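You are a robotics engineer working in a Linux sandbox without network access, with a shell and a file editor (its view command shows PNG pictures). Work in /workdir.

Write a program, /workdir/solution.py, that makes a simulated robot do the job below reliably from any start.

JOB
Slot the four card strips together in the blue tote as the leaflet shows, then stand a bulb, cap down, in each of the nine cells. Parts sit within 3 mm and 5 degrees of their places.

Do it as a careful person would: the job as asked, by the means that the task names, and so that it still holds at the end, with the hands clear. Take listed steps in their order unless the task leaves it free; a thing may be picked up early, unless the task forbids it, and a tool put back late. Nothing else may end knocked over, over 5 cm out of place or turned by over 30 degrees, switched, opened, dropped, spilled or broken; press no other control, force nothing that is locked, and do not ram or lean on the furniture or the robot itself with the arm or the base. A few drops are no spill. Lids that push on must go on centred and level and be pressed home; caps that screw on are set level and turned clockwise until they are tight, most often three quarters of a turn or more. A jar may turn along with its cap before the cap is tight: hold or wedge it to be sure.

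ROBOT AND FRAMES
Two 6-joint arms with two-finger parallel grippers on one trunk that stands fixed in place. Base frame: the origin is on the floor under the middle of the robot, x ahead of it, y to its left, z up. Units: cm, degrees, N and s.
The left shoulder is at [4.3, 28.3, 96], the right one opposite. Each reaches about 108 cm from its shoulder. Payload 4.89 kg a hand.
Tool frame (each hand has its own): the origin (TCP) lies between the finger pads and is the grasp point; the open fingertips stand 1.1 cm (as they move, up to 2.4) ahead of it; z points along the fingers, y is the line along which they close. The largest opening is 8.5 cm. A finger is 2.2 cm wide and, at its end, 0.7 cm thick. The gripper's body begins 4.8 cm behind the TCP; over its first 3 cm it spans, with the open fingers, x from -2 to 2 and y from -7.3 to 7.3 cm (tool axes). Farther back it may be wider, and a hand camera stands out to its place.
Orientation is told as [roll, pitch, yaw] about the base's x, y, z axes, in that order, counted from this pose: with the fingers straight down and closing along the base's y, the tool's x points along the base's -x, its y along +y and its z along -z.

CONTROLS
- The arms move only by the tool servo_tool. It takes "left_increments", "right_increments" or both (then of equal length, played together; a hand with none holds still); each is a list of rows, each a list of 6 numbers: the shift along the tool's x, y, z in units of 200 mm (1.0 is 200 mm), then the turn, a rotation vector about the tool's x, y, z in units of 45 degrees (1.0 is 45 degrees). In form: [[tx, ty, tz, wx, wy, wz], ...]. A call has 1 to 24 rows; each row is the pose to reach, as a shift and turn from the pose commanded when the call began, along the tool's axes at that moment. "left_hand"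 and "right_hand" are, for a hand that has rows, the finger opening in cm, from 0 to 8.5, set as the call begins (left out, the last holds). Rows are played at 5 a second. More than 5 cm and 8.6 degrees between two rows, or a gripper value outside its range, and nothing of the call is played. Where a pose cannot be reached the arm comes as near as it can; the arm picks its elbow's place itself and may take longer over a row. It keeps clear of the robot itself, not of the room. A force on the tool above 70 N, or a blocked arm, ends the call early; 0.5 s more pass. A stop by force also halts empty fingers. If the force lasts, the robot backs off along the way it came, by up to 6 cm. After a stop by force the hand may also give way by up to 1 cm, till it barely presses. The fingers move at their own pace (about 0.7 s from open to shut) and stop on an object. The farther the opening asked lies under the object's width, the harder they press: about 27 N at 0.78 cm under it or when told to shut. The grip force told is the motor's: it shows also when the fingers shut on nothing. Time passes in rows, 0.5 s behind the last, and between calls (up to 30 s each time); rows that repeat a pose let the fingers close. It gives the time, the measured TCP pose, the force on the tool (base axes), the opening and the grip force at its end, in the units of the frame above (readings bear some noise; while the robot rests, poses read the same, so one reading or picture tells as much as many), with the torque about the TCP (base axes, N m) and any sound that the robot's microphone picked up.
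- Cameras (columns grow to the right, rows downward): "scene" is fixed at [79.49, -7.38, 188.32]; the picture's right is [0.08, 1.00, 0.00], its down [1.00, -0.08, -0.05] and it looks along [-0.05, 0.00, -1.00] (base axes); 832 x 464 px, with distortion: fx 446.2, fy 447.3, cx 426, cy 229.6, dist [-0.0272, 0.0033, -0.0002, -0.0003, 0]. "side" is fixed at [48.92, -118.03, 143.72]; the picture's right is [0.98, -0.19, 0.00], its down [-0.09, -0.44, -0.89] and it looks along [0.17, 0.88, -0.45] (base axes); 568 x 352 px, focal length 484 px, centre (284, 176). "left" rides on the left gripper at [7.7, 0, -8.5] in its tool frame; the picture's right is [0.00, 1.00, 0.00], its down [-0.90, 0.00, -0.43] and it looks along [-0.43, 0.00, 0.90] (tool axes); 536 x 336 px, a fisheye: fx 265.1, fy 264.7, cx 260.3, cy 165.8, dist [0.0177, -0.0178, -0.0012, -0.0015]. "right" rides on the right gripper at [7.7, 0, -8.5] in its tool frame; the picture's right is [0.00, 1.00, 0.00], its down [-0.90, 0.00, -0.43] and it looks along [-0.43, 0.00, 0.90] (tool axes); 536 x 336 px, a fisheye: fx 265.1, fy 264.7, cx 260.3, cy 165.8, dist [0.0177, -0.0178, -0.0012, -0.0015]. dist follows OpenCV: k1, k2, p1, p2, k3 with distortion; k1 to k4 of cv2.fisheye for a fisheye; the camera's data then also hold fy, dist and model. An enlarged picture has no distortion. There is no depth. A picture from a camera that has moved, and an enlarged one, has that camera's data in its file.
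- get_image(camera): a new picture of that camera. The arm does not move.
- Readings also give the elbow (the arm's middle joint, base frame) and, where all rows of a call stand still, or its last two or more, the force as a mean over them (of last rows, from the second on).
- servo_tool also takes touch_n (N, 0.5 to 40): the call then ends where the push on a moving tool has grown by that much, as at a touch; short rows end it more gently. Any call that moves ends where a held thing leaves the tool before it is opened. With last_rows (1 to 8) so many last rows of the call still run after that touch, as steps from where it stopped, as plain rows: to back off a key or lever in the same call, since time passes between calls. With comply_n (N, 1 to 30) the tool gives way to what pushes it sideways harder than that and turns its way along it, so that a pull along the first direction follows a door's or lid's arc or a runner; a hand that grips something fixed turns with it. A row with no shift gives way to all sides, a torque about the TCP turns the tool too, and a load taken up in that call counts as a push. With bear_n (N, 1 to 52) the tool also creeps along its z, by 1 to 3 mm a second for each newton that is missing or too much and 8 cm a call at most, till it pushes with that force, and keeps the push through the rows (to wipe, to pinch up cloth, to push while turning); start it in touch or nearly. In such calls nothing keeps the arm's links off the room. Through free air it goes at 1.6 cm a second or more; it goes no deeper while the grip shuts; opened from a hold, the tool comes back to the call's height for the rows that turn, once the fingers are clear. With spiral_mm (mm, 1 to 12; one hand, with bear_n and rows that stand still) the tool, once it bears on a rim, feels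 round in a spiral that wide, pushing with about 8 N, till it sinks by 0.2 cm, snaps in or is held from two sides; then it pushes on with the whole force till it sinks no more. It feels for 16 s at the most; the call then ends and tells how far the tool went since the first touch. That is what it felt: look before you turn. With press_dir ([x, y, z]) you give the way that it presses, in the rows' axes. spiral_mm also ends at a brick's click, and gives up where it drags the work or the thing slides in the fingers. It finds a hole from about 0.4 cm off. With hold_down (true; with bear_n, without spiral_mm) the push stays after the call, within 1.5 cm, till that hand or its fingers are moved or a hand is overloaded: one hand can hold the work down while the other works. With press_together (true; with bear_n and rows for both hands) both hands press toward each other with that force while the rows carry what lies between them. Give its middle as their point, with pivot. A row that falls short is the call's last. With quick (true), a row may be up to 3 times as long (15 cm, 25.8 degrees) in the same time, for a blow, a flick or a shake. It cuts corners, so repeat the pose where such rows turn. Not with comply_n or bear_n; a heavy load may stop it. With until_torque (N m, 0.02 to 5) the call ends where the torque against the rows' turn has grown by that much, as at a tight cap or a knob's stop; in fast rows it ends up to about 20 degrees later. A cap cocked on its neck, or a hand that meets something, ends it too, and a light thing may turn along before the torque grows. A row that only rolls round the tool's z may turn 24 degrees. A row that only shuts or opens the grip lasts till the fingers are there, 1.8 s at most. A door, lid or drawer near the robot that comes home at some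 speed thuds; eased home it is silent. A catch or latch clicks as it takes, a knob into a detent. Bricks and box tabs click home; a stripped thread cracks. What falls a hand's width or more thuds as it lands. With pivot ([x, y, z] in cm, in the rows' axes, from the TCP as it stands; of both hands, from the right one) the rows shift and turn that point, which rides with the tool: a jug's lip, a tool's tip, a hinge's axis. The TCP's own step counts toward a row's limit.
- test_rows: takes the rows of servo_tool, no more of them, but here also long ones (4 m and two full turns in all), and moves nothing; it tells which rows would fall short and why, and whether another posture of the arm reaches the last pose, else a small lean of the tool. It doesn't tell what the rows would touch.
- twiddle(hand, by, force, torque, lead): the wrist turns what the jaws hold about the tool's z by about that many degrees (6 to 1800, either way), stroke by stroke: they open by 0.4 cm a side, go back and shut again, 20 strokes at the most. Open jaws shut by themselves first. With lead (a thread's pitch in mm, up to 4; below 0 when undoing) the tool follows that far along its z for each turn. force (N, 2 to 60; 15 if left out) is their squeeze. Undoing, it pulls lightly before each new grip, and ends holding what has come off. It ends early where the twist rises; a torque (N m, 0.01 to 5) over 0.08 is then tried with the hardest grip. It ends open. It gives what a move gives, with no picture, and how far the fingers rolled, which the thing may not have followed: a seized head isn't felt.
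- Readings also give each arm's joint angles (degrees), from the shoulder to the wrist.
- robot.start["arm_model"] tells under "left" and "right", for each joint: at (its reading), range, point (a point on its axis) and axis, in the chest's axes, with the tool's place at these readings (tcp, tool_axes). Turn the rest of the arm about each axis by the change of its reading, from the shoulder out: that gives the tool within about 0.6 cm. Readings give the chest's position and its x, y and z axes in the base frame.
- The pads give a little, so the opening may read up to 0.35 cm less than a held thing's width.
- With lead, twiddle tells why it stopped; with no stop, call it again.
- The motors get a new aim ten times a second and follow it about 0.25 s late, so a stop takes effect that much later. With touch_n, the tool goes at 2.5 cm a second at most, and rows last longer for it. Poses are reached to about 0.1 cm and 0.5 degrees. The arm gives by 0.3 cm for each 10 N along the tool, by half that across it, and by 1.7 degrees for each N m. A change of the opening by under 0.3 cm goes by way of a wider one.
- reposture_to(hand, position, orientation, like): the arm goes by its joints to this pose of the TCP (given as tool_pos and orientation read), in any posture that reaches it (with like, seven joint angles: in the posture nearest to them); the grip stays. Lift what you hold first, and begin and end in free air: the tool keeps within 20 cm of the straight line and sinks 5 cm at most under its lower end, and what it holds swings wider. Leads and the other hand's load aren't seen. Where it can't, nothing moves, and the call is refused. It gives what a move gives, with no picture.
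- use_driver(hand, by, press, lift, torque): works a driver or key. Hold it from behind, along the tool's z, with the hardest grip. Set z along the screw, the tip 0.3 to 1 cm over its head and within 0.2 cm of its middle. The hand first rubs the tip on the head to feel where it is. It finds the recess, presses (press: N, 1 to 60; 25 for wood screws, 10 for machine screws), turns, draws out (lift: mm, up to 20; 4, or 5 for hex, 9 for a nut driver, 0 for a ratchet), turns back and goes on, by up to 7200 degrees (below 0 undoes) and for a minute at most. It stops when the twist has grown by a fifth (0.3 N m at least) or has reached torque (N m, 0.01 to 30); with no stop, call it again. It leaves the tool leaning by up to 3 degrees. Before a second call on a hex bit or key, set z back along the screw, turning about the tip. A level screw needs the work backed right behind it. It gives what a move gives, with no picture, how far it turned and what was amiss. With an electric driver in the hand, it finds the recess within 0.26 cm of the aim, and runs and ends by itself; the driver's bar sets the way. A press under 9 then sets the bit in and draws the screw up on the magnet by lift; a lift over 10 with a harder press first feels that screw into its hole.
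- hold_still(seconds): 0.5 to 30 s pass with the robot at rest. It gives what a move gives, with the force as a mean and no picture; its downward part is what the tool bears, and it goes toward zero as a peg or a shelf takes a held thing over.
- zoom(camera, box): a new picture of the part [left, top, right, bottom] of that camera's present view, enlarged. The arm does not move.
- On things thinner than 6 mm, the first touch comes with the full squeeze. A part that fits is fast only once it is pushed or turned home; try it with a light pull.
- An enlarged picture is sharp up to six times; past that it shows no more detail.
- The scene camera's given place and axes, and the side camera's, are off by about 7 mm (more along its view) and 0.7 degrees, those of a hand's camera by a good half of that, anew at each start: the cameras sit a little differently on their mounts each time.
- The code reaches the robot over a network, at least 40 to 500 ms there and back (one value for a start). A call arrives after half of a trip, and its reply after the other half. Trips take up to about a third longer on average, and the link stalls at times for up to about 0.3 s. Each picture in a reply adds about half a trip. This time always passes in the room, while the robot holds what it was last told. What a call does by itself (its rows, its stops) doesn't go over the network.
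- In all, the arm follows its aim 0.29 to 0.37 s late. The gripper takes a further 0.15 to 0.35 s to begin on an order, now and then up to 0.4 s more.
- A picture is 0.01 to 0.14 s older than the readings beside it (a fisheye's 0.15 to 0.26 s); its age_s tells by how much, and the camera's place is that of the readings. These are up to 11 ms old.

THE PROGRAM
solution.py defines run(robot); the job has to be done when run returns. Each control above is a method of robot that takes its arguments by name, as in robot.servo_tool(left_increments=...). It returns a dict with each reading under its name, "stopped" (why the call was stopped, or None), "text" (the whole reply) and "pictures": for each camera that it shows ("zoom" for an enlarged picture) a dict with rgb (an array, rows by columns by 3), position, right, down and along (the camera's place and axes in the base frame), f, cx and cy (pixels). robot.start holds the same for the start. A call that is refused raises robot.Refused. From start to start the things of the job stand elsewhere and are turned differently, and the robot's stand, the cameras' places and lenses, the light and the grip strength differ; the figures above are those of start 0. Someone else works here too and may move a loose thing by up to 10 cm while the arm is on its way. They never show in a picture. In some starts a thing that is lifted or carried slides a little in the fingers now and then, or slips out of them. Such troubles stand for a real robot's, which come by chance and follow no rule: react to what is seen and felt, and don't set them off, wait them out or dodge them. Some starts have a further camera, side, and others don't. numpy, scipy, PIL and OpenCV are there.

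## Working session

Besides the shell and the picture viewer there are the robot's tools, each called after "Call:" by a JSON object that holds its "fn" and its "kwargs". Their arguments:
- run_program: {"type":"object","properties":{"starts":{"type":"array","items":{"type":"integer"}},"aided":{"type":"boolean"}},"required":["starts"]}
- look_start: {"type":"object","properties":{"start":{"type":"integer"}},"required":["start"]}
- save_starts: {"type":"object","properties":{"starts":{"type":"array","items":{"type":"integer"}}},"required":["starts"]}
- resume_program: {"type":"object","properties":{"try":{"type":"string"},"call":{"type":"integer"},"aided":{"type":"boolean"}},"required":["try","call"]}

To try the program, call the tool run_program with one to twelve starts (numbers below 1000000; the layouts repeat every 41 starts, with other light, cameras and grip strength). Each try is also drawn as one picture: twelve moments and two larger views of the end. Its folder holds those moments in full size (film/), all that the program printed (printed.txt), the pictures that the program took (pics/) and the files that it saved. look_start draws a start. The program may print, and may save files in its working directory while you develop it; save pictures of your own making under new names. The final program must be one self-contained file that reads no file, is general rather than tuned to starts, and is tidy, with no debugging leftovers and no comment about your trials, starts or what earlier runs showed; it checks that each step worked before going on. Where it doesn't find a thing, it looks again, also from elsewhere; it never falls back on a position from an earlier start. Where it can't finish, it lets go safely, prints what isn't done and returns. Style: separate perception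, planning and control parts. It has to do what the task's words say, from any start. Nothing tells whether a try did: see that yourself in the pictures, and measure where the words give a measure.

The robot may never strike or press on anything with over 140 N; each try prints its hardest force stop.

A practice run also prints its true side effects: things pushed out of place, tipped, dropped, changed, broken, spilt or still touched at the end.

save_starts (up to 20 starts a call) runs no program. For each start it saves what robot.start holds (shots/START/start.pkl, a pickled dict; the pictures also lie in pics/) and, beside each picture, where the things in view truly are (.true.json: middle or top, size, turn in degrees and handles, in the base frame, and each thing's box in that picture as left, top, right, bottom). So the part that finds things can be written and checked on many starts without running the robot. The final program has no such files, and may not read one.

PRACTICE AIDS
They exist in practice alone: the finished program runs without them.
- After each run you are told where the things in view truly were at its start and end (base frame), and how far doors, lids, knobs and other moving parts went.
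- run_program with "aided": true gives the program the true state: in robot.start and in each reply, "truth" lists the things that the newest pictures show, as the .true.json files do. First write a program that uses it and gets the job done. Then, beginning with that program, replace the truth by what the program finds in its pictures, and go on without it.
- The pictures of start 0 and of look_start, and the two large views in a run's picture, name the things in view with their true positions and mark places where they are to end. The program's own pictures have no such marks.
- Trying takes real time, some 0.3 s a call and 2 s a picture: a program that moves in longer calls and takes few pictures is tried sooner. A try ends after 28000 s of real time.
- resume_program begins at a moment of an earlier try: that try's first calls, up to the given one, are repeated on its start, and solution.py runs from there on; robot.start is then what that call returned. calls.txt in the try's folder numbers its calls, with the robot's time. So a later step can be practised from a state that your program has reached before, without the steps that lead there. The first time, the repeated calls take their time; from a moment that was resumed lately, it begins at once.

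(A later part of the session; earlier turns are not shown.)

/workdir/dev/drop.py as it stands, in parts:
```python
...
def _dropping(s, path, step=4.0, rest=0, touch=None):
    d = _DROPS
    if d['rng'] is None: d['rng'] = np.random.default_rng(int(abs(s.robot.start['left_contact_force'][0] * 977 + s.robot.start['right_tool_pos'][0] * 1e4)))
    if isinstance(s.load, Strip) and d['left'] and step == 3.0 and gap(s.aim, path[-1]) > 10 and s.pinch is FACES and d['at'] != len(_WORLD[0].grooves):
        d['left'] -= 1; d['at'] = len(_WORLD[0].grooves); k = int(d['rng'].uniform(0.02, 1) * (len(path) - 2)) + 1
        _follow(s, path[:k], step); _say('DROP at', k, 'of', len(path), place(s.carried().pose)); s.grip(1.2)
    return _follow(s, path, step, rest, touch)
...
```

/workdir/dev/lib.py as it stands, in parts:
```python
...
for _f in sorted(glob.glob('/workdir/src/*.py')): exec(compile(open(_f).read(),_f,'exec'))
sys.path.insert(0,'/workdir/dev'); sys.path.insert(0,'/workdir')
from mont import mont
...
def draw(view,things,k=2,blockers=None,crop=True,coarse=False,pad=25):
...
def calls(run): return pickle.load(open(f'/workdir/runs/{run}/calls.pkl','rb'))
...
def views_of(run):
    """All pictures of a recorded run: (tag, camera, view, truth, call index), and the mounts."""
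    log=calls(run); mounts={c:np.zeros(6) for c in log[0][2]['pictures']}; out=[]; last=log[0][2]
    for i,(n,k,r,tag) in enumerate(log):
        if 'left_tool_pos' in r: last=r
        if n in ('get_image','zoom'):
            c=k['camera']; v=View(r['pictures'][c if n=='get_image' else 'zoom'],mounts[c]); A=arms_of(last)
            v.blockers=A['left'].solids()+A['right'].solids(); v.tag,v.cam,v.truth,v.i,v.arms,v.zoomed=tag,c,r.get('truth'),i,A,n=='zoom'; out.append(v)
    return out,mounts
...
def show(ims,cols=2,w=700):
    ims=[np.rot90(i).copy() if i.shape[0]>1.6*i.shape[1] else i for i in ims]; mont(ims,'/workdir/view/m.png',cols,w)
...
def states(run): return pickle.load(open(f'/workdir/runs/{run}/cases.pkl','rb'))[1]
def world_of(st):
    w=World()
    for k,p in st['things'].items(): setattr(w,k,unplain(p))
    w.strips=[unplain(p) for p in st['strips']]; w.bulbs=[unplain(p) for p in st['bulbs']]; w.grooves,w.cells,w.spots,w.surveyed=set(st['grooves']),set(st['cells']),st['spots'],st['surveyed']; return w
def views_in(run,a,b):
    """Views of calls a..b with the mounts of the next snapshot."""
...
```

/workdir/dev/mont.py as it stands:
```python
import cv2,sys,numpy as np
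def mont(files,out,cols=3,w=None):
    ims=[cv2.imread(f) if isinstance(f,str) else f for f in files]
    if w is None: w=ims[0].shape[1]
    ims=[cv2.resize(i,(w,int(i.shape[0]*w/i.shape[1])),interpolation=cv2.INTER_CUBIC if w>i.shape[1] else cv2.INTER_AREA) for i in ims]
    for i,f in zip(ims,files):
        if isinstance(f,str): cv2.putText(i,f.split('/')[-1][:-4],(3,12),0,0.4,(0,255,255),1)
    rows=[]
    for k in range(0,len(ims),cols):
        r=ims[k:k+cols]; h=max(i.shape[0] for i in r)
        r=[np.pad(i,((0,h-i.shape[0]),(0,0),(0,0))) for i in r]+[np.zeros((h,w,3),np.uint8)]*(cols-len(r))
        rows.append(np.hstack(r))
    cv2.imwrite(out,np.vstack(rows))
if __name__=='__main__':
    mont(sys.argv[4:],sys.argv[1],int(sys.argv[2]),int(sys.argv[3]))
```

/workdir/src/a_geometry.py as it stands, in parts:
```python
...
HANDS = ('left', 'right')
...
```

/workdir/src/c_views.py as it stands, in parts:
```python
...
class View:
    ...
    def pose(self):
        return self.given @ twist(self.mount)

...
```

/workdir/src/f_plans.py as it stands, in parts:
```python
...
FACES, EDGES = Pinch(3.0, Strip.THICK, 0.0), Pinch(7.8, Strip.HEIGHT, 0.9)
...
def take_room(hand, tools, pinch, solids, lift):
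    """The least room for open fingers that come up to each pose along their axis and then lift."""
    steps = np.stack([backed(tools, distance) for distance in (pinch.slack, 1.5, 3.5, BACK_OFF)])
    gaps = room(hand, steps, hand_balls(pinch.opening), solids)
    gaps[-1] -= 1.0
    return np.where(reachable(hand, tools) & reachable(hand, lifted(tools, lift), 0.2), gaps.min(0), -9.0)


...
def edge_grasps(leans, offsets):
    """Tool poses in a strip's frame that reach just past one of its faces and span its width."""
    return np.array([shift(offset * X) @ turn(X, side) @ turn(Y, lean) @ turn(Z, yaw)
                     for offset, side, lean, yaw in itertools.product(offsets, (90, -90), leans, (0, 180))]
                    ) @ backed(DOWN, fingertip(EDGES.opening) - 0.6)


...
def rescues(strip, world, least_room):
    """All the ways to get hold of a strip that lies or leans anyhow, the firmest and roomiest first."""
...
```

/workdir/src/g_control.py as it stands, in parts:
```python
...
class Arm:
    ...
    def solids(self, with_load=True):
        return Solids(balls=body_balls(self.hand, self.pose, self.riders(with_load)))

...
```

Call:
{"fn": "run_program", "kwargs": {"starts": [0,1,10,33], "aided": true}}

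```text
start 0: the program ran to its end; ended at 349 s after 154 calls; force stops 0; side effects: strip white is still touched; strip brown is still touched; picture: runs/012_start0/film.png
truly, at the start (base frame, cm): divider tote middle [78.7, 1.2, 76.8], turned 180.0 degrees; white partition strip middle [71.4, 39.6, 78.1], turned 28.0 degrees; brown partition strip middle [73.8, 35.2, 78.1], turned 28.0 degrees; white partition strip middle [76.2, 30.8, 78.1], turned 28.0 degrees; brown partition strip middle [78.5, 26.4, 78.1], turned 28.0 degrees; pearl bulb middle [91.9, -15.3, 78.4], turned -171.0 degrees; pearl bulb middle [93.8, -24.3, 78.4], turned -66.0 degrees; pearl bulb middle [77.4, -33.5, 79.0], turned 4.0 degrees; pearl bulb middle [61.0, -0.6, 78.4], turned 65.0 degrees; pearl bulb middle [61.5, -30.8, 78.4], turned -115.0 degrees; pearl bulb middle [94.8, -35.6, 78.4], turned 14.0 degrees; pearl bulb middle [69.5, -17.5, 79.0], turned 132.0 degrees; pearl bulb middle [60.6, -15.8, 78.4], turned 110.0 degrees; pearl bulb middle [80.7, -42.5, 78.4], turned -2.0 degrees; strip holder middle [75.0, 33.0, 75.3], turned -62.0 degrees; bulb carrier middle [77.5, -25.5, 75.4], turned -90.0 degrees
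truly, at the end (base frame, cm): divider tote middle [78.7, 1.2, 76.8], turned 180.0 degrees; white partition strip middle [78.7, -2.6, 86.5], turned 180.0 degrees; brown partition strip middle [84.8, 24.9, 79.3], turned 33.0 degrees; white partition strip middle [87.6, 21.1, 80.5], turned 32.0 degrees; brown partition strip middle [73.8, -2.3, 86.2], turned 180.0 degrees; pearl bulb middle [91.9, -15.3, 78.4], turned -171.0 degrees; pearl bulb middle [93.8, -24.3, 78.4], turned -66.0 degrees; pearl bulb middle [77.4, -33.5, 79.0], turned 4.0 degrees; pearl bulb middle [57.6, 2.7, 76.0], turned 47.0 degrees; pearl bulb middle [61.5, -30.8, 78.4], turned -115.0 degrees; pearl bulb middle [94.8, -35.6, 78.4], turned 14.0 degrees; pearl bulb middle [69.5, -17.5, 79.0], turned 132.0 degrees; pearl bulb middle [60.6, -15.8, 78.4], turned 110.0 degrees; pearl bulb middle [80.7, -42.5, 78.4], turned -2.0 degrees; strip holder middle [80.0, 17.9, 79.0], turned -51.0 degrees; bulb carrier middle [77.5, -25.5, 75.4], turned -90.0 degrees
Setback: the left hand lost what it held.
Setback: the strip does not go into its grooves.
Setback: the strip does not go into its grooves.
Setback: the strip does not go into its grooves.
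STOP same setback three times
calls 154 t 348

start 1: the program ran to its end; ended at 3993 s after 907 calls; force stops 0; side effects: none; picture: runs/012_start1/film.png
truly, at the start (base frame, cm): divider tote middle [75.6, 7.3, 76.8], turned -11.0 degrees; white partition strip middle [75.7, 42.4, 78.1], turned 11.0 degrees; brown partition strip middle [76.7, 37.5, 78.1], turned 11.0 degrees; white partition strip middle [77.6, 32.6, 78.1], turned 11.0 degrees; brown partition strip middle [78.6, 27.7, 78.1], turned 11.0 degrees; pearl bulb middle [100.3, -19.1, 78.4], turned 73.0 degrees; pearl bulb middle [61.4, -32.7, 78.4], turned 119.0 degrees; pearl bulb middle [72.9, -41.9, 78.4], turned -52.0 degrees; pearl bulb middle [61.3, -24.4, 78.4], turned 52.0 degrees; pearl bulb middle [88.9, -11.6, 78.4], turned 93.0 degrees; pearl bulb middle [104.0, -29.4, 78.4], turned 69.0 degrees; pearl bulb middle [82.4, -43.8, 78.4], turned -80.0 degrees; pearl bulb middle [61.2, -12.7, 78.4], turned 20.0 degrees; pearl bulb middle [93.3, -41.5, 78.4], turned 159.0 degrees; bulb carrier middle [77.5, -25.5, 75.4], turned -90.0 degrees; strip holder middle [77.1, 35.1, 75.3], turned -79.0 degrees
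truly, at the end (base frame, cm): divider tote middle [75.6, 7.3, 76.8], turned -11.0 degrees; white partition strip middle [75.0, 45.6, 75.9], turned 11.0 degrees; brown partition strip middle [76.7, 37.4, 78.1], turned 11.0 degrees; white partition strip middle [77.6, 32.5, 78.1], turned 11.0 degrees; brown partition strip middle [78.6, 27.6, 78.1], turned 11.0 degrees; pearl bulb middle [100.3, -19.1, 78.4], turned 73.0 degrees; pearl bulb middle [61.4, -32.7, 78.4], turned 119.0 degrees; pearl bulb middle [72.9, -41.9, 78.4], turned -52.0 degrees; pearl bulb middle [61.3, -24.4, 78.4], turned 52.0 degrees; pearl bulb middle [88.9, -11.6, 78.4], turned 93.0 degrees; pearl bulb middle [104.0, -29.4, 78.4], turned 69.0 degrees; pearl bulb middle [82.4, -43.8, 78.4], turned -80.0 degrees; pearl bulb middle [61.2, -12.7, 78.4], turned 20.0 degrees; pearl bulb middle [93.3, -41.5, 78.4], turned 159.0 degrees
Setback: the left hand lost what it held.
Not done: 4 strips to slot in and 9 cells to fill.
calls 907 t 3993

start 10: the program ran to its end; ended at 312 s after 104 calls; force stops 0; side effects: strip white is still touched; strip brown is still touched; picture: runs/012_start10/film.png
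truly, at the start (base frame, cm): divider tote middle [81.9, 6.8, 76.8], turned -20.0 degrees; white partition strip middle [77.6, 42.2, 78.1], turned -11.0 degrees; brown partition strip middle [76.6, 37.3, 78.1], turned -11.0 degrees; white partition strip middle [75.7, 32.4, 78.1], turned -11.0 degrees; brown partition strip middle [74.8, 27.4, 78.1], turned -11.0 degrees; pearl bulb middle [82.7, -45.5, 78.4], turned -95.0 degrees; pearl bulb middle [98.8, -20.0, 76.0], turned -89.0 degrees; pearl bulb middle [65.0, -28.4, 78.4], turned 11.0 degrees; pearl bulb middle [74.6, -13.5, 76.3], turned 56.0 degrees; pearl bulb middle [87.0, -28.3, 79.0], turned 58.0 degrees; pearl bulb middle [93.1, -43.6, 78.4], turned -15.0 degrees; pearl bulb middle [69.6, -43.5, 78.4], turned -153.0 degrees; pearl bulb middle [78.8, -25.5, 79.0], turned -72.0 degrees; pearl bulb middle [111.6, -21.8, 78.4], turned -49.0 degrees; strip holder middle [76.2, 34.8, 75.3], turned -101.0 degrees; bulb carrier middle [82.5, -25.5, 75.4], turned -90.0 degrees
truly, at the end (base frame, cm): divider tote middle [81.9, 6.8, 76.8], turned -19.0 degrees; white partition strip middle [80.7, 3.4, 77.7], turned -19.0 degrees; brown partition strip middle [82.8, 20.9, 83.7], turned -19.0 degrees; white partition strip middle [83.2, 10.6, 86.4], turned -19.0 degrees; brown partition strip middle [80.1, 11.3, 84.5], turned -19.0 degrees; pearl bulb middle [82.7, -45.5, 78.4], turned -95.0 degrees; pearl bulb middle [98.8, -20.0, 76.0], turned -89.0 degrees; pearl bulb middle [65.0, -28.4, 78.4], turned 11.0 degrees; pearl bulb middle [74.6, -13.5, 76.3], turned 56.0 degrees; pearl bulb middle [87.0, -28.3, 79.0], turned 58.0 degrees; pearl bulb middle [93.1, -43.6, 78.4], turned -15.0 degrees; pearl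 bulb middle [69.6, -43.5, 78.4], turned -153.0 degrees; pearl bulb middle [78.8, -25.5, 79.0], turned -72.0 degrees; pearl bulb middle [111.6, -21.8, 78.4], turned -49.0 degrees; strip holder middle [83.1, 18.2, 80.9], turned -109.0 degrees; leaflet middle [110.3, 10.2, 87.3], turned -86.0 degrees
Setback: the left hand lost what it held.
Setback: the left hand lost what it held.
~~~~~~~~~^^^^^^^^^^^^^^^^^^^^^^^^^^^^^^^^^^^^^
  File "solution.py", line 632, in visible_outline
    rows = thing.outline(apply(inverse(thing.pose), [eye])[0], coarse)
  File "solution.py", line 431, in outline
    return np.vstack(rows)
           ~~~~~~~~~^^^^^^
    return _nx.concatenate(arrs, 0, dtype=dtype, casting=casting)
           ~~~~~~~~~~~~~~~^^^^^^^^^^^^^^^^^^^^^^^^^^^^^^^^^^^^^^^
ValueError: need at least one array to concatenate

calls 104 t 311

start 33: the program ran to its end; ended at 514 s after 147 calls; force stops 0; side effects: none; picture: runs/012_start33/film.png
truly, at the start (base frame, cm): divider tote middle [84.8, 2.5, 76.8], turned -82.0 degrees; white partition strip middle [81.8, 43.4, 78.1], turned 31.0 degrees; brown partition strip middle [84.4, 39.1, 78.1], turned 31.0 degrees; white partition strip middle [87.0, 34.8, 78.1], turned 31.0 degrees; brown partition strip middle [89.5, 30.5, 78.1], turned 31.0 degrees; pearl bulb middle [92.1, -16.7, 79.0], turned -92.0 degrees; pearl bulb middle [66.3, -19.4, 78.4], turned -168.0 degrees; pearl bulb middle [81.7, -28.6, 79.0], turned -169.0 degrees; pearl bulb middle [83.1, -20.1, 79.0], turned 180.0 degrees; pearl bulb middle [87.2, -42.1, 78.4], turned -45.0 degrees; pearl bulb middle [68.0, -34.2, 78.4], turned 110.0 degrees; pearl bulb middle [110.9, -17.1, 78.4], turned 21.0 degrees; pearl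 bulb middle [66.2, -11.2, 78.4], turned 145.0 degrees; pearl bulb middle [77.8, -48.8, 78.4], turned -38.0 degrees; strip holder middle [85.7, 37.0, 75.3], turned -59.0 degrees; bulb carrier middle [83.8, -24.4, 75.4], turned -92.0 degrees
truly, at the end (base frame, cm): divider tote middle [84.8, 2.4, 76.8], turned -82.0 degrees; white partition strip middle [88.4, 3.0, 77.7], turned 98.0 degrees; brown partition strip middle [84.4, 39.2, 78.1], turned 31.0 degrees; white partition strip middle [86.0, 21.1, 74.1], turned 1.0 degrees; brown partition strip middle [89.5, 30.6, 78.1], turned 31.0 degrees; pearl bulb middle [92.1, -16.7, 79.0], turned -92.0 degrees; pearl bulb middle [66.3, -19.4, 78.4], turned -168.0 degrees; pearl bulb middle [81.7, -28.6, 79.0], turned -169.0 degrees; pearl bulb middle [83.1, -20.1, 79.0], turned 180.0 degrees; pearl bulb middle [87.2, -42.1, 78.4], turned -45.0 degrees; pearl bulb middle [68.0, -34.2, 78.4], turned 110.0 degrees; pearl bulb middle [110.9, -17.1, 78.4], turned 21.0 degrees; pearl bulb middle [66.2, -11.2, 78.4], turned 145.0 degrees; pearl bulb middle [77.8, -48.8, 78.4], turned -38.0 degrees; strip holder middle [85.7, 37.0, 75.3], turned -59.0 degrees; leaflet middle [111.3, 9.4, 87.3], turned -93.0 degrees
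Setback: the left hand lost what it held.
Setback: the left hand lost what it held.
Setback: no white strip can be taken.
Setback: no white strip can be taken.
Setback: no white strip can be taken.
STOP same setback three times
calls 147 t 513
```

```bash
cd /workdir/runs; grep -v "Bulb" 012_start0/log.txt | cut -c1-200 | head -70
```

```text
 17   39.5    fit is_home Strip 0.18 [-0.09  0.2   0.72 -0.07  1.06 -0.12]
 17   39.5    fit is_home Strip 0.19 [ 0.05  0.09 -0.37 -0.01  1.59 -0.17]
 17   39.5    fit is_home Strip 0.14 [-0.05  0.   -0.05  0.15 -1.06  0.22]
 17   39.5    fit is_home Strip 0.16 [-0.07  0.05 -0.11 -0.03  3.36 -0.  ]
 22   54.9    slow find_racked_strips 9.3
 22   54.9    slow find_bulbs 7.0
 22   54.9 SURVEY grooves [] cells 0 bulbs 9 strips 4
 22   54.9      Tote [78.71  1.28 74.  ] yaw 0.1 tilt 0.0 err [ 0.01  0.08 -0.  ] true yaw 180.0 tilt 0 
 22   54.9      Carrier [ 77.61 -25.42  74.  ] yaw 0.1 tilt 0.0  
 22   54.9      Holder [74.94 33.06 74.  ] yaw 28.5 tilt 0.0 err [-0.06  0.06 -0.  ] true yaw -62.0 tilt 0 
 22   54.9      white [71.35 39.63 78.12] yaw 28.6 tilt 0.4 err [-0.05  0.03  0.02] true yaw 28.0 tilt 0 
 22   54.9      white [76.13 30.88 78.14] yaw 28.6 tilt 0.1 err [-0.07  0.08  0.04] true yaw 28.0 tilt 0 
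 22   54.9      brown [73.72 35.25 78.13] yaw 28.6 tilt 0.0 err [-0.08  0.05  0.03] true yaw 28.0 tilt 0 
 22   54.9      brown [78.51 26.47 78.17] yaw 28.6 tilt 0.2 err [0.01 0.07 0.07] true yaw 28.0 tilt 0 
 22   54.9 TAKE left white [71.35 39.63 78.12] yaw 28.6 tilt 0.4 err [-0.05  0.03  0.02] true yaw 28.0 tilt 0 [0.   0.   2.38] tool tilt 0 lean 0 open 3.0
 25   78.2    fit still_there Strip 1.00 [ 0.    0.   -0.   -0.   -0.   -0.03]
 25   78.2   there True white [71.35 39.63 78.11] yaw 28.6 tilt 0.4 err [-0.05  0.03  0.01] true yaw 28.0 tilt 0
 27   82.8    follow left free left [ 0.08  0.04 -0.04] F [ 0.  -0.5 -0.6]
 28   84.2   seized 0.27
 30   88.2 DROP at 36 of 97 [73.57 26.81 89.14]
 31   89.6 SETBACK in put_strip the left hand lost what it held
 38  104.3    fit locate_tote Tote 0.98 [-0.01 -0.01  0.   -0.   -0.    0.05]
 38  104.3    fit is_home Strip 0.15 [-0.    0.01 -0.06 -0.03  1.43 -0.07]
 38  104.3    fit is_home Strip 0.19 [ 0.02 -0.   -0.46 -0.03 -0.36 -0.15]
 38  104.3    fit is_home Strip 0.16 [ 0.09  0.06  0.58  0.06  1.57 -0.14]
 38  104.3    fit is_home Strip 0.22 [-0.02  0.07 -0.2   0.01  0.72 -0.04]
 42  112.8    slow find_racked_strips 8.6
 46  128.1    slow find_racked_strips 14.1
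 46  128.1   stray white [74.93 33.07 74.  ] [40, 42, 44, 46, 33] white [73.44 25.32 79.03] yaw 22.8 tilt 33.8 err [-0.06  0.02  0.03] true yaw 23.0 tilt 34
 46  128.1    slow find_stray_strip 18.5
 46  128.1   stray brown [74.93 33.07 74.  ] [40, 42, 44, 46, 33] brown [73.7  35.2  78.75] yaw 28.6 tilt 4.7 err [-0.1  -0.    0.65] true yaw 28.0 tilt 0
 46  128.1    slow find_stray_strip 17.4
 46  128.1    slow find_bulbs 4.6
 46  128.1 SURVEY grooves [] cells 0 bulbs 9 strips 4
 46  128.1      Tote [78.7   1.27 74.  ] yaw 0.2 tilt 0.0 err [ 0.    0.07 -0.  ] true yaw 180.0 tilt 0 
 46  128.1      Carrier [ 77.61 -25.42  74.  ] yaw 0.1 tilt 0.0  
 46  128.1      Holder [74.93 33.07 74.  ] yaw 28.5 tilt 0.0 err [-0.07  0.07 -0.  ] true yaw -62.0 tilt 0 
 46  128.1      white [76.08 30.85 78.14] yaw 28.6 tilt 0.1 err [-0.12  0.05  0.04] true yaw 28.0 tilt 0 
 46  128.1      brown [73.69 35.24 78.13] yaw 28.6 tilt 0.0 err [-0.11  0.04  0.03] true yaw 28.0 tilt 0 
 46  128.1      white [73.44 25.32 79.03] yaw 22.8 tilt 33.8 err [-0.06  0.02  0.03] true yaw 23.0 tilt 34 
 46  128.1      brown [73.7  35.2  78.75] yaw 28.6 tilt 4.7 err [-0.1  -0.    0.65] true yaw 28.0 tilt 0 
 46  128.1 TAKE left white [73.44 25.32 79.03] yaw 22.8 tilt 33.8 err [-0.06  0.02  0.03] true yaw 23.0 tilt 34 [0.   0.   2.38] tool tilt 34 lean 0 open 3.0
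 49  163.6    fit still_there Strip 0.95 [-0.    0.02 -0.   -0.01 -0.    0.08]
 49  163.6   there True white [73.43 25.34 79.04] yaw 22.9 tilt 33.8 err [-0.07  0.04  0.04] true yaw 23.0 tilt 34
 51  168.2    follow left free left [-0.1   0.06 -0.08] F [ 0.7 -2.3  2.4]
 52  174.0   seized 0.6
 57  184.7   held 0.50 [ 0.09  0.11  0.26 -1.02 -2.59 -0.17] white [79.05 -2.37 86.67] yaw 0.0 tilt 2.4 err [-0.05 -0.07  0.07] true yaw 0.0 tilt 2
 57  184.7    fit check_load Tote 0.81 [-0.04 -0.01  0.    0.    0.    0.03]
 57  184.7   check Tote ('white', -1) off [ 0.27  0.07  0.37 -0.92 -2.8  -0.19] tray moved [-0.04 -0.01  0.  ]
 59  191.2    follow left free left [-0.04  0.12 -0.26] F [ 0.3 -0.3  3.4]
 61  195.1    follow left touched left [-0.11  0.01 -4.12] F [-0.7  0.   1.2]
 65  198.5   held 0.58 [  0.2    0.03   0.05  -0.06 -19.46  -0.21] white [78.66 -2.41 86.42] yaw -0.1 tilt 23.9 err [-0.04 -0.01  0.02] true yaw 0.0 tilt 24
 65  198.5    fit check_load Tote 0.85 [ 0.  0.  0.  0. -0.  0.]
 65  198.5   check Tote ('white', -1) off [  0.07   0.03   0.09   0.22 -18.86  -0.28] tray moved [0. 0. 0.]
 69  208.9   held 0.86 [ 0.05 -0.06 -0.02  0.79  0.35  0.22] white [78.53 -2.43 86.2 ] yaw -179.2 tilt 5.5 err [-0.07  0.07  0.  ] true yaw -180.0 tilt 6
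 69  208.9    fit check_load Tote 0.84 [ 0.03 -0.03  0.   -0.   -0.   -0.02]
 69  208.9   check Tote ('white', -1) off [ 0.25 -0.04 -0.14  0.59 -0.51  0.59] tray moved [ 0.03 -0.03  0.  ]
 71  213.7    follow left touched left [ 0.08  0.03 -1.65] F [ 0.3  0.4 -0.5]
 75  216.5   held 0.87 [ 0.04 -0.01 -0.02  0.25 -1.27 -0.05] white [78.69 -2.4  86.25] yaw -179.7 tilt 6.5 err [-0.01  0.1   0.05] true yaw -180.0 tilt 7
 75  216.5    fit check_load Tote 0.84 [-0.01  0.02  0.   -0.   -0.    0.01]
 75  216.5   check Tote ('white', -1) off [ 0.09 -0.05 -0.08  0.41 -1.49  0.08] tray moved [-0.01  0.02  0.  ]
 77  221.4    follow left touched left [-0.07  0.05 -1.72] F [ 0.1  0.1 -0.1]
 81  224.1   held 0.84 [-0.02  0.01 -0.   -0.03 -0.97 -0.06] white [78.69 -2.42 86.4 ] yaw -179.9 tilt 5.8 err [-0.01  0.08  0.  ] true yaw 180.0 tilt 6
 81  224.1    fit check_load Tote 0.83 [-0.01 -0.03  0.   -0.   -0.   -0.03]
 81  224.1   check Tote ('white', -1) off [ 0.09 -0.06  0.07  0.09 -0.76 -0.03] tray moved [-0.01 -0.03  0.  ]
 83  228.9    follow left touched left [ 0.    0.02 -1.76] F [ 1.1  0.7 -0.6]
 84  230.1 SETBACK in put_strip the strip does not go into its grooves
 90  240.9    fit locate_tote Tote 0.79 [ 0.06  0.04 -0.   -0.   -0.   -0.06]
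 90  240.9 SURVEY grooves [] cells 0 bulbs 9 strips 3
 90  240.9      Tote [78.75  1.26 74.  ] yaw 0.1 tilt 0.0 err [ 0.05  0.06 -0.  ] true yaw 180.0 tilt 0 
```

View /workdir/runs/012_start0/film.png

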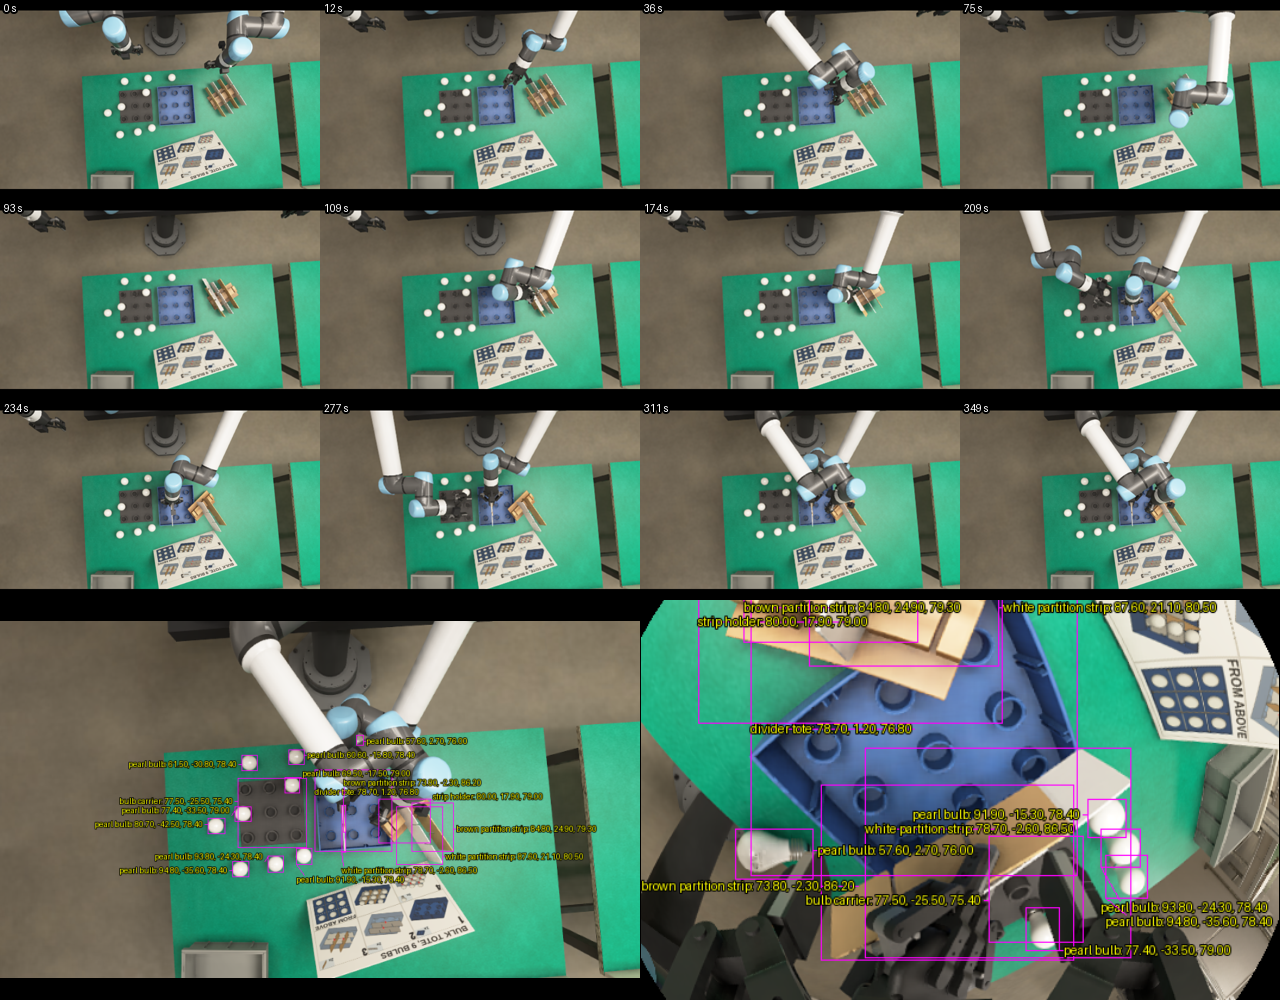

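```bash
cd /workdir/runs; F='Bulb|is_home|Carrier|  Tote|slow'; for s in 10 33; do echo == $s; grep -Ev "$F" 012_start$s/log.txt | cut -c1-170 | sed -n '7,62p'; done; echo == 1; grep -Ev "$F" 012_start1/log.txt | cut -c1-170 | sed -n '11,40p'
```

```text
== 10
 21   51.1 TAKE left white [77.56 42.3  77.97] yaw -10.5 tilt 0.1 err [-0.04  0.1  -0.13] true yaw -11.0 tilt 0 [0.   0.   2.38] tool tilt 0 lean 0 open 3.0
 25   78.4    fit still_there Strip 1.00 [-0.   -0.01  0.    0.   -0.   -0.12]
 25   78.4   there True white [77.56 42.28 77.98] yaw -10.6 tilt 0.1 err [-0.04  0.08 -0.12] true yaw -11.0 tilt 0
 27   82.7    follow left free left [-0.   -0.04 -0.06] F [0.3 0.1 0.8]
 28   84.2   seized 0.27
 30   87.1 DROP at 9 of 88 [77.53 42.31 87.6 ]
 31   88.4 SETBACK in put_strip the left hand lost what it held
 38  102.5    fit locate_tote Tote 0.97 [-0.01  0.02 -0.   -0.    0.    0.01]
 42  110.6 SURVEY grooves [] cells 0 bulbs 9 strips 4
 42  110.6      Holder [76.27 34.96 74.  ] yaw -10.5 tilt 0.0 err [ 0.07  0.06 -0.  ] true yaw -101.0 tilt 0 
 42  110.6      white [77.48 42.32 78.  ] yaw -10.1 tilt 0.3 err [-0.02  0.02 -0.1 ] true yaw -10.0 tilt 0 
 42  110.6      white [75.74 32.49 78.05] yaw -10.6 tilt 0.2 err [ 0.04  0.09 -0.05] true yaw -11.0 tilt 0 
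 42  110.6      brown [74.81 27.58 78.02] yaw -10.7 tilt 0.1 err [ 0.01  0.08 -0.08] true yaw -11.0 tilt 0 
 42  110.6      brown [76.66 37.43 78.06] yaw -10.7 tilt 0.3 err [ 0.06  0.13 -0.04] true yaw -11.0 tilt 0 
 42  110.6 TAKE left white [77.48 42.32 78.  ] yaw -10.1 tilt 0.3 err [-0.02  0.02 -0.1 ] true yaw -10.0 tilt 0 [0.   0.   2.38] tool tilt 0 lean 0 open 3.0
 45  133.5    fit still_there Strip 1.00 [ 0.    0.01  0.   -0.   -0.    0.1 ]
 45  133.5   there True white [77.48 42.32 78.01] yaw -9.9 tilt 0.3 err [-0.02  0.02 -0.09] true yaw -10.0 tilt 0
 47  137.9    follow left free left [ 0.01 -0.05  0.08] F [-1.3  0.1  0.1]
 48  139.3   seized 0.28
 53  150.9   held 0.89 [ 0.04  0.06 -0.34 -0.53 -0.17  0.1 ] white [80.76  3.54 86.07] yaw -19.3 tilt 4.9 err [0.06 0.04 0.07] true yaw -19.0 tilt 5
 53  150.9    fit check_load Tote 0.93 [ 0.02  0.02  0.    0.   -0.    0.14]
 53  150.9   check Tote ('white', -1) off [-0.07  0.1  -0.26 -0.82 -0.14 -0.07] tray moved [0.04 0.01 0.  ]
 55  155.0    follow left free left [0.02 0.01 0.02] F [-0.4 -0.7  0. ]
 57  160.2    follow left free left [ 0.03 -0.04 -0.43] F [-2.2 -0.7  8.5]
 62  166.2 PUT strip [('white', -1)]
 62  166.2 TAKE left white [75.74 32.49 78.05] yaw -10.6 tilt 0.2 err [ 0.04  0.09 -0.05] true yaw -11.0 tilt 0 [0.   0.   2.38] tool tilt 0 lean 0 open 3.0
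 65  170.7    fit still_there Strip 1.00 [-0.    0.05  0.   -0.02 -0.    0.08]
 65  170.7   there True white [75.75 32.54 78.05] yaw -10.5 tilt 0.2 err [ 0.05  0.14 -0.05] true yaw -11.0 tilt 0
 67  175.1    follow left free left [-0.02 -0.14  0.01] F [ 0.1  0.1 -0.7]
 68  176.5   seized 0.28
 70  179.8 DROP at 24 of 74 [77.48 27.74 89.12]
 71  181.1 SETBACK in put_strip the left hand lost what it held
 79  199.2    fit locate_tote Tote 0.97 [-0.01  0.03 -0.    0.    0.   -0.07]
 87  220.2   stray white [76.27 35.09 74.  ] [81, 83, 85, 87, 74] white [78.25 27.42 79.73] yaw 170.9 tilt 15.1 err [0.05 0.12 0.03] true yaw -9.0 tilt 15
 87  220.2   stray brown [76.27 35.09 74.  ] [81, 83, 85, 87, 74] None
 93  261.4   stray brown [81.96  6.97 74.  ] [89, 91, 93, 74] None
 93  261.4 SURVEY grooves [('white', -1)] cells 0 bulbs 9 strips 2
 93  261.4      Holder [76.27 35.09 74.  ] yaw -10.6 tilt 0.0 err [ 0.07  0.09 -0.  ] true yaw -101.0 tilt 0 
 93  261.4      brown [76.71 37.61 78.05] yaw -10.6 tilt 0.2 err [ 0.01  0.11 -0.05] true yaw -11.0 tilt 0 
 93  261.4      white [78.25 27.42 79.73] yaw 170.9 tilt 15.1 err [0.05 0.12 0.03] true yaw -9.0 tilt 15 
 93  261.4 TAKE left white [78.25 27.42 79.73] yaw 170.9 tilt 15.1 err [0.05 0.12 0.03] true yaw -9.0 tilt 15 [0.   0.   2.38] tool tilt 15 lean 0 open 3.0
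 96  291.4    fit still_there Strip 0.96 [ 0.   -0.    0.01  0.    0.    0.  ]
 96  291.4   there True white [78.25 27.42 79.73] yaw 170.9 tilt 15.1 err [0.05 0.12 0.03] true yaw -9.0 tilt 15
 98  295.8    follow left free left [ 0.08 -0.08  0.03] F [0.2 0.  1.1]
 99  301.5   seized 0.59
Traceback (most recent call last):
  File "solution.py", line 2347, in run
    try: _run(rec)
         ~~~~^^^^^
  File "solution.py", line 2262, in run
    job.work()
    ~~~~~~~~^^
  File "solution.py", line 2242, in work
    self.step()
    ~~~~~~~~~^^
  File "solution.py", line 2308, in g
== 33
 21   53.5 TAKE left white [81.76 43.5  78.15] yaw 30.5 tilt 0.2 err [-0.04  0.1   0.05] true yaw 31.0 tilt 0 [0.13 0.   2.36] tool tilt 10 lean 10 open 3.0
 24   75.4    fit still_there Strip 1.00 [ 0.    0.   -0.   -0.    0.    0.03]
 24   75.4   there True white [81.76 43.5  78.15] yaw 30.6 tilt 0.2 err [-0.04  0.1   0.05] true yaw 31.0 tilt 0
 26   80.4    follow left free left [-0.05  0.04  0.06] F [-0.6 -0.1  0.1]
 27   82.1   seized 0.27
 29   87.4 DROP at 77 of 103 [86.65 13.08 89.28]
 30   88.8 SETBACK in put_strip the left hand lost what it held
 37  105.3    fit locate_tote Tote 0.83 [ 0.01  0.05 -0.    0.   -0.    0.06]
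 45  130.6   stray white [85.55 37.01 74.  ] [39, 41, 43, 45, 32] None
 45  130.6   stray brown [85.55 37.01 74.  ] [39, 41, 43, 45, 32] None
 52  175.5   stray white [84. 12. 76.] [47, 49, 52, 32] white [83.38 12.97 79.56] yaw 83.4 tilt 86.6 err [-0.02  0.07  0.06] true yaw 84.0 tilt 88
 52  175.5   stray brown [84. 12. 76.] [47, 49, 52, 32] None
 59  219.8   stray brown [84.72  2.53 74.  ] [54, 56, 59, 32] None
 59  219.8 SURVEY grooves [] cells 0 bulbs 9 strips 3
 59  219.8      Holder [85.55 37.01 74.  ] yaw 30.7 tilt 0.0  
 59  219.8      white [86.84 34.87 78.14] yaw 30.6 tilt 0.5 err [-0.16  0.07  0.04] true yaw 31.0 tilt 0 
 59  219.8      brown [84.28 39.14 78.13] yaw 30.6 tilt 0.2 err [-0.12  0.04  0.03] true yaw 31.0 tilt 0 
 59  219.8      white [83.38 12.97 79.56] yaw 83.4 tilt 86.6 err [-0.02  0.07  0.06] true yaw 84.0 tilt 88 
 59  219.8   hand over left (array([62., 24., 93.]), 'tilts 45 45', array([-7.19,  0.  ,  2.35]))
 59  219.8 TAKE left white [83.38 12.97 79.56] yaw 83.4 tilt 86.6 err [-0.02  0.07  0.06] true yaw 84.0 tilt 88 [ 0.   -0.74  0.  ] tool tilt 13 lean 90 open 7.8
 63  247.8    fit still_there Strip 1.00 [-0.01  0.1  -0.06 -0.06  0.05 -0.24]
 63  247.8   there True white [83.43 12.97 79.46] yaw 83.3 tilt 86.7 err [ 0.03  0.07 -0.04] true yaw 84.0 tilt 88
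 65  252.8    follow left touched left [ 0.06  0.05 -0.49] F [ 0.7 -1.7  1. ]
 67  255.5   seized 6.6
 69  259.2   hand over left (array([62., 24., 93.]), 'tilts 45 45', array([-7.19,  0.  ,  2.35]))
 73  269.2   held 0.85 [-0.03 -0.17  0.    1.04  0.01 -0.1 ] white [61.14 23.26 91.93] yaw 108.7 tilt 45.9 err [-0.06  0.06 -0.07] true yaw 109.0 tilt 47
 75  274.8    follow right free left [0.1 0.1 0.1] F [-0.4  0.2  0.2]
 76  276.4   seized 0.27
 78  280.0 HANDED
 83  291.3   held 0.85 [ 0.02  0.02 -0.08  0.34 -0.23 -0.08] white [88.26  3.03 86.2 ] yaw 98.4 tilt 5.3 err [-0.04  0.03 -0.1 ] true yaw 98.0 tilt 5
 83  291.3    fit check_load Tote 0.95 [ 0.02 -0.07 -0.   -0.   -0.   -0.15]
 83  291.3   check Tote ('white', -1) off [ 0.05  0.2  -0.13  0.38 -0.33  0.37] tray moved [ 0.07  0.02 -0.  ]
 85  296.3    follow right free left [ 0.02 -0.03 -0.03] F [-0.3 -0.2  1. ]
 87  301.6    follow right free left [ 0.06 -0.02 -0.21] F [0.1 0.9 4. ]
 92  307.9 PUT strip [('white', -1)]
 92  307.9 TAKE left white [86.84 34.87 78.14] yaw 30.6 tilt 0.5 err [-0.16  0.07  0.04] true yaw 31.0 tilt 0 [0.   0.   2.38] tool tilt 0 lean 0 open 3.0
 95  314.2    fit still_there Strip 1.00 [ 0.   -0.05 -0.01  0.02 -0.    0.01]
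 95  314.2   there True white [86.86 34.83 78.13] yaw 30.6 tilt 0.5 err [-0.14  0.03  0.03] true yaw 31.0 tilt 0
 97  319.2    follow left free left [-0.09  0.02  0.03] F [ 0.6 -0.3  0.4]
 98  321.0   seized 0.28
101  330.3 DROP at 52 of 93 [83.71 17.32 88.93]
102  332.3 SETBACK in put_strip the left hand lost what it held
109  348.5    fit locate_tote Tote 0.96 [-0.04  0.1  -0.    0.   -0.    0.1 ]
117  374.2   stray white [85.53 37.06 74.  ] [111, 113, 115, 117, 104] white [85.81 21.13 74.31] yaw 0.7 tilt 91.5 err [-0.19  0.03  0.21] true yaw 1.0 tilt 90
117  374.2   stray brown [85.53 37.06 74.  ] [111, 113, 115, 117, 104] brown [89.34 30.58 78.18] yaw 30.6 tilt 0.2 err [-0.16 -0.02  0.08] true yaw 31.0 tilt 0
117  374.2 SURVEY grooves [('white', -1)] cells 0 bulbs 9 strips 3
117  374.2      Holder [85.53 37.06 74.  ] yaw 30.6 tilt 0.0 err [-0.17  0.06 -0.  ] true yaw -59.0 tilt 0 
117  374.2      brown [84.27 39.19 78.13] yaw 30.5 tilt 0.2 err [-0.13 -0.01  0.03] true yaw 31.0 tilt 0 
117  374.2      white [85.81 21.13 74.31] yaw 0.7 tilt 91.5 err [-0.19  0.03  0.21] true yaw 1.0 tilt 90 
117  374.2      brown [89.34 30.58 78.18] yaw 30.6 tilt 0.2 err [-0.16 -0.02  0.08] true yaw 31.0 tilt 0 
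117  374.2 SETBACK in step no white strip can be taken
124  420.4    fit locate_tote Tote 0.96 [-0.01 -0.01 -0.    0.    0.   -0.04]
132  443.4   stray white [85.53 37.05 74.  ] [126, 128, 130, 132, 119] white [85.82 21.12 74.3 ] yaw 0.7 tilt 91.4 err [-0.18  0.02  0.2 ] true yaw 1.0 tilt 90
132  443.4 SURVEY grooves [('white', -1)] cells 0 bulbs 9 strips 3
132  443.4      Holder [85.53 37.05 74.  ] yaw 30.7 tilt 0.0 err [-0.17  0.05 -0.  ] true yaw -59.0 tilt 0 
132  443.4      brown [84.27 39.19 78.13] yaw 30.6 tilt 0.0 err [-0.13 -0.01  0.03] true yaw 31.0 tilt 0 
== 1
 28   88.3   seized 0.26
 30   91.6 DROP at 8 of 65 [75.63 42.36 87.62]
 31   93.6 SETBACK in put_strip the left hand lost what it held
 37  105.6    fit locate_tote Tote 0.99 [ 0.02 -0.02 -0.    0.    0.    0.03]
 45  130.5   stray white [77.07 35.08 74.  ] [39, 41, 43, 45, 33] white [75.01 45.81 75.97] yaw 11.0 tilt 123.8 err [-0.09  0.11  0.07] true yaw 11.0 tilt 123
 45  130.5 SURVEY grooves [] cells 0 bulbs 9 strips 4
 45  130.5      Holder [77.07 35.08 74.  ] yaw 11.0 tilt 0.0 err [-0.03 -0.02 -0.  ] true yaw -79.0 tilt 0 
 45  130.5      white [77.57 32.62 78.04] yaw 11.0 tilt 0.4 err [-0.03  0.02 -0.06] true yaw 11.0 tilt 0 
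 45  130.5      brown [78.52 27.69 78.02] yaw 11.0 tilt 0.3 err [-0.08 -0.01 -0.08] true yaw 11.0 tilt 0 
 45  130.5      brown [76.61 37.56 78.06] yaw 10.9 tilt 0.3 err [-0.09  0.06 -0.04] true yaw 11.0 tilt 0 
 45  130.5      white [75.01 45.81 75.97] yaw 11.0 tilt 123.8 err [-0.09  0.11  0.07] true yaw 11.0 tilt 123 
 45  130.5 DRAG left [75.01 45.81 78.4 ] [-0.48  2.45  0.  ]
 50  176.0    follow left touched left [-0.   -0.07 -1.42] F [-0.3  1.1  0.3]
 58  196.9    fit locate_tote Tote 0.98 [-0.03 -0.01 -0.    0.    0.    0.04]
 66  222.1   stray white [77.07 35.07 74.  ] [60, 62, 64, 66, 54] white [75.02 45.79 75.96] yaw 10.9 tilt 124.1 err [-0.08  0.09  0.06] true yaw 11.0 tilt 123
 66  222.1 SURVEY grooves [] cells 0 bulbs 9 strips 4
 66  222.1      Holder [77.07 35.07 74.  ] yaw 11.1 tilt 0.0 err [-0.03  0.07 -0.  ] true yaw -79.0 tilt 0 
 66  222.1      white [77.56 32.6  78.05] yaw 11.0 tilt 0.3 err [-0.04  0.   -0.05] true yaw 11.0 tilt 0 
 66  222.1      brown [78.53 27.67 78.07] yaw 11.1 tilt 0.1 err [-0.07 -0.03 -0.03] true yaw 11.0 tilt 0 
 66  222.1      brown [76.6  37.53 78.04] yaw 11.0 tilt 0.2 err [-0.1   0.03 -0.06] true yaw 11.0 tilt 0 
 66  222.1      white [75.02 45.79 75.96] yaw 10.9 tilt 124.1 err [-0.08  0.09  0.06] true yaw 11.0 tilt 123 
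 66  222.1 DRAG left [75.02 45.79 78.39] [-0.47  2.45  0.  ]
 70  265.7    follow left touched left [ 0.08 -0.03 -1.45] F [1.1 0.3 0.7]
 78  286.6    fit locate_tote Tote 0.98 [ 0.02 -0.01 -0.    0.    0.   -0.05]
 86  311.0   stray white [77.09 35.07 74.  ] [80, 82, 84, 86, 74] white [75.02 45.79 75.97] yaw 10.9 tilt 124.1 err [-0.08  0.09  0.07] true yaw 11.0 tilt 123
 86  311.0 SURVEY grooves [] cells 0 bulbs 9 strips 4
 86  311.0      Holder [77.09 35.07 74.  ] yaw 11.2 tilt 0.0 err [-0.01  0.07 -0.  ] true yaw -79.0 tilt 0 
 86  311.0      white [77.57 32.61 78.05] yaw 11.0 tilt 0.3 err [-0.03  0.01 -0.05] true yaw 11.0 tilt 0 
 86  311.0      brown [78.52 27.69 78.04] yaw 11.0 tilt 0.2 err [-0.08 -0.01 -0.06] true yaw 11.0 tilt 0 
 86  311.0      brown [76.62 37.53 78.06] yaw 11.0 tilt 0.3 err [-0.08  0.03 -0.04] true yaw 11.0 tilt 0 
```

```bash
cd /workdir/dev; cat > /tmp/t.py <<'E'
import sys; sys.path.insert(0,'/workdir/dev')
from lib import *
log=calls('012_start1')
for i in range(49,53):
    n,k,r,_=log[i]; print(i,n,{a:(len(b) if 'incr' in a else b) for a,b in k.items()},r.get('t'),r.get('left_tool_pos'),r.get('left_orientation'),r.get('left_contact_force'),r.get('stopped'))
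print(log[51][2]['text'][:300])
st=[s for s in states('012_start33') if s['i']==117][0]; w=world_of(st); s=[x for x in w.strips if x.colour=='white'][0]
print(len(rescues(s,w,0.25)),len(rescues(s,w,-0.1)))
for lean in (0,15,-15,30,-30):
    g=edge_grasps((lean,),(-10,-8.5,-6.5,0,6.5,8.5,10)); g=g[(s.pose@g)[:,2,2]<0]
    for h in HANDS: print(lean,h,take_room(h,s.pose@g,EDGES,w.solids(s),6.).round(2))
V,_=views_in('012_start33',104,117); V2,w2=views_in('012_start33',32,45); V1,w1=views_in('012_start1',39,45)
show([draw(v,[s],3,pad=40) for v in V if v.i in(111,113)]+[draw(v,[w2.holder],2,pad=90) for v in V2 if v.i in(39,41,43,45)]+[draw(v,w1.strips[-1:],2,pad=50) for v in V1[:3]],3,600)
E
python3 /tmp/t.py
```

```text
49 servo_tool {'left_increments': 3} 173.0 [74.97, 45.84, 81.43] [0.1, -0.2, -150.0] [-0.5, 0.1, -0.6] None
50 servo_tool {'left_increments': 14, 'touch_n': 2} 176.0 [75.01, 45.88, 78.82] [0.0, -0.2, -150.0] [-0.3, 1.1, 0.3] stopped in row 11 (left hand): the force on the tool changed by as much as was asked; the commanded pose now lies on the row's line, as far along as the tool got
51 servo_tool {'left_increments': 20, 'bear_n': 3} 180.9 [74.49, 48.32, 77.25] [0.1, -0.2, -149.9] [-0.7, 0.4, -0.3] None
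52 servo_tool {'left_increments': 5} 182.8 [74.5, 48.29, 85.17] [0.1, -0.2, -149.9] [0.3, 0.3, -0.6] None
t: 180.9
left_tool_pos: [74.49, 48.32, 77.25]
left_orientation: [0.1, -0.2, -149.9]
left_contact_force: [-0.7, 0.4, -0.3]
left_torque: [0.01, -0.02, -0.06]
left_gripper_width: 0.01
left_finger_force: 30.7
left_joint angles: [-16.6, 41.8, 0.0, 90.1, 131.7, 89.9, -166.5]
left_elbow: [33.14, 49.51, 127
0 0
0 left [-0.59 -9.   -0.78 -9.   -1.04 -9.   -1.04 -9.   -1.06 -9.   -1.06 -9.   -9.   -9.  ]
0 right [-9. -9. -9. -9. -9. -9. -9. -9. -9. -9. -9. -9. -9. -9.]
15 left [ -0.78  -9.    -1.12  -9.    -1.08  -9.   -10.    -9.    -9.    -9.    -9.    -9.    -9.    -9.  ]
15 right [-9. -9. -9. -9. -9. -9. -9. -9. -9. -9. -9. -9. -9. -9.]
-15 left [-0.41 -9.   -0.6  -9.   -0.86 -9.   -1.29 -9.   -1.06 -9.   -1.08 -9.   -1.03 -9.  ]
-15 right [-0.41 -0.41 -0.6  -0.6  -0.86 -0.86 -9.   -9.   -9.   -9.   -9.   -9.   -9.   -9.  ]
30 left [ -1.44  -9.   -10.    -9.   -10.    -9.    -9.    -9.    -9.    -9.    -9.    -9.    -9.    -9.  ]
30 right [-9. -9. -9. -9. -9. -9. -9. -9. -9. -9. -9. -9. -9. -9.]
-30 left [-0.23 -9.   -0.42 -9.   -0.68 -9.   -1.39 -9.   -0.89 -9.   -1.12 -9.   -1.09 -9.  ]
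-30 right [-0.23 -0.23 -0.42 -0.42 -0.68 -0.68 -9.   -9.   -9.   -9.   -9.   -9.   -9.   -9.  ]
```

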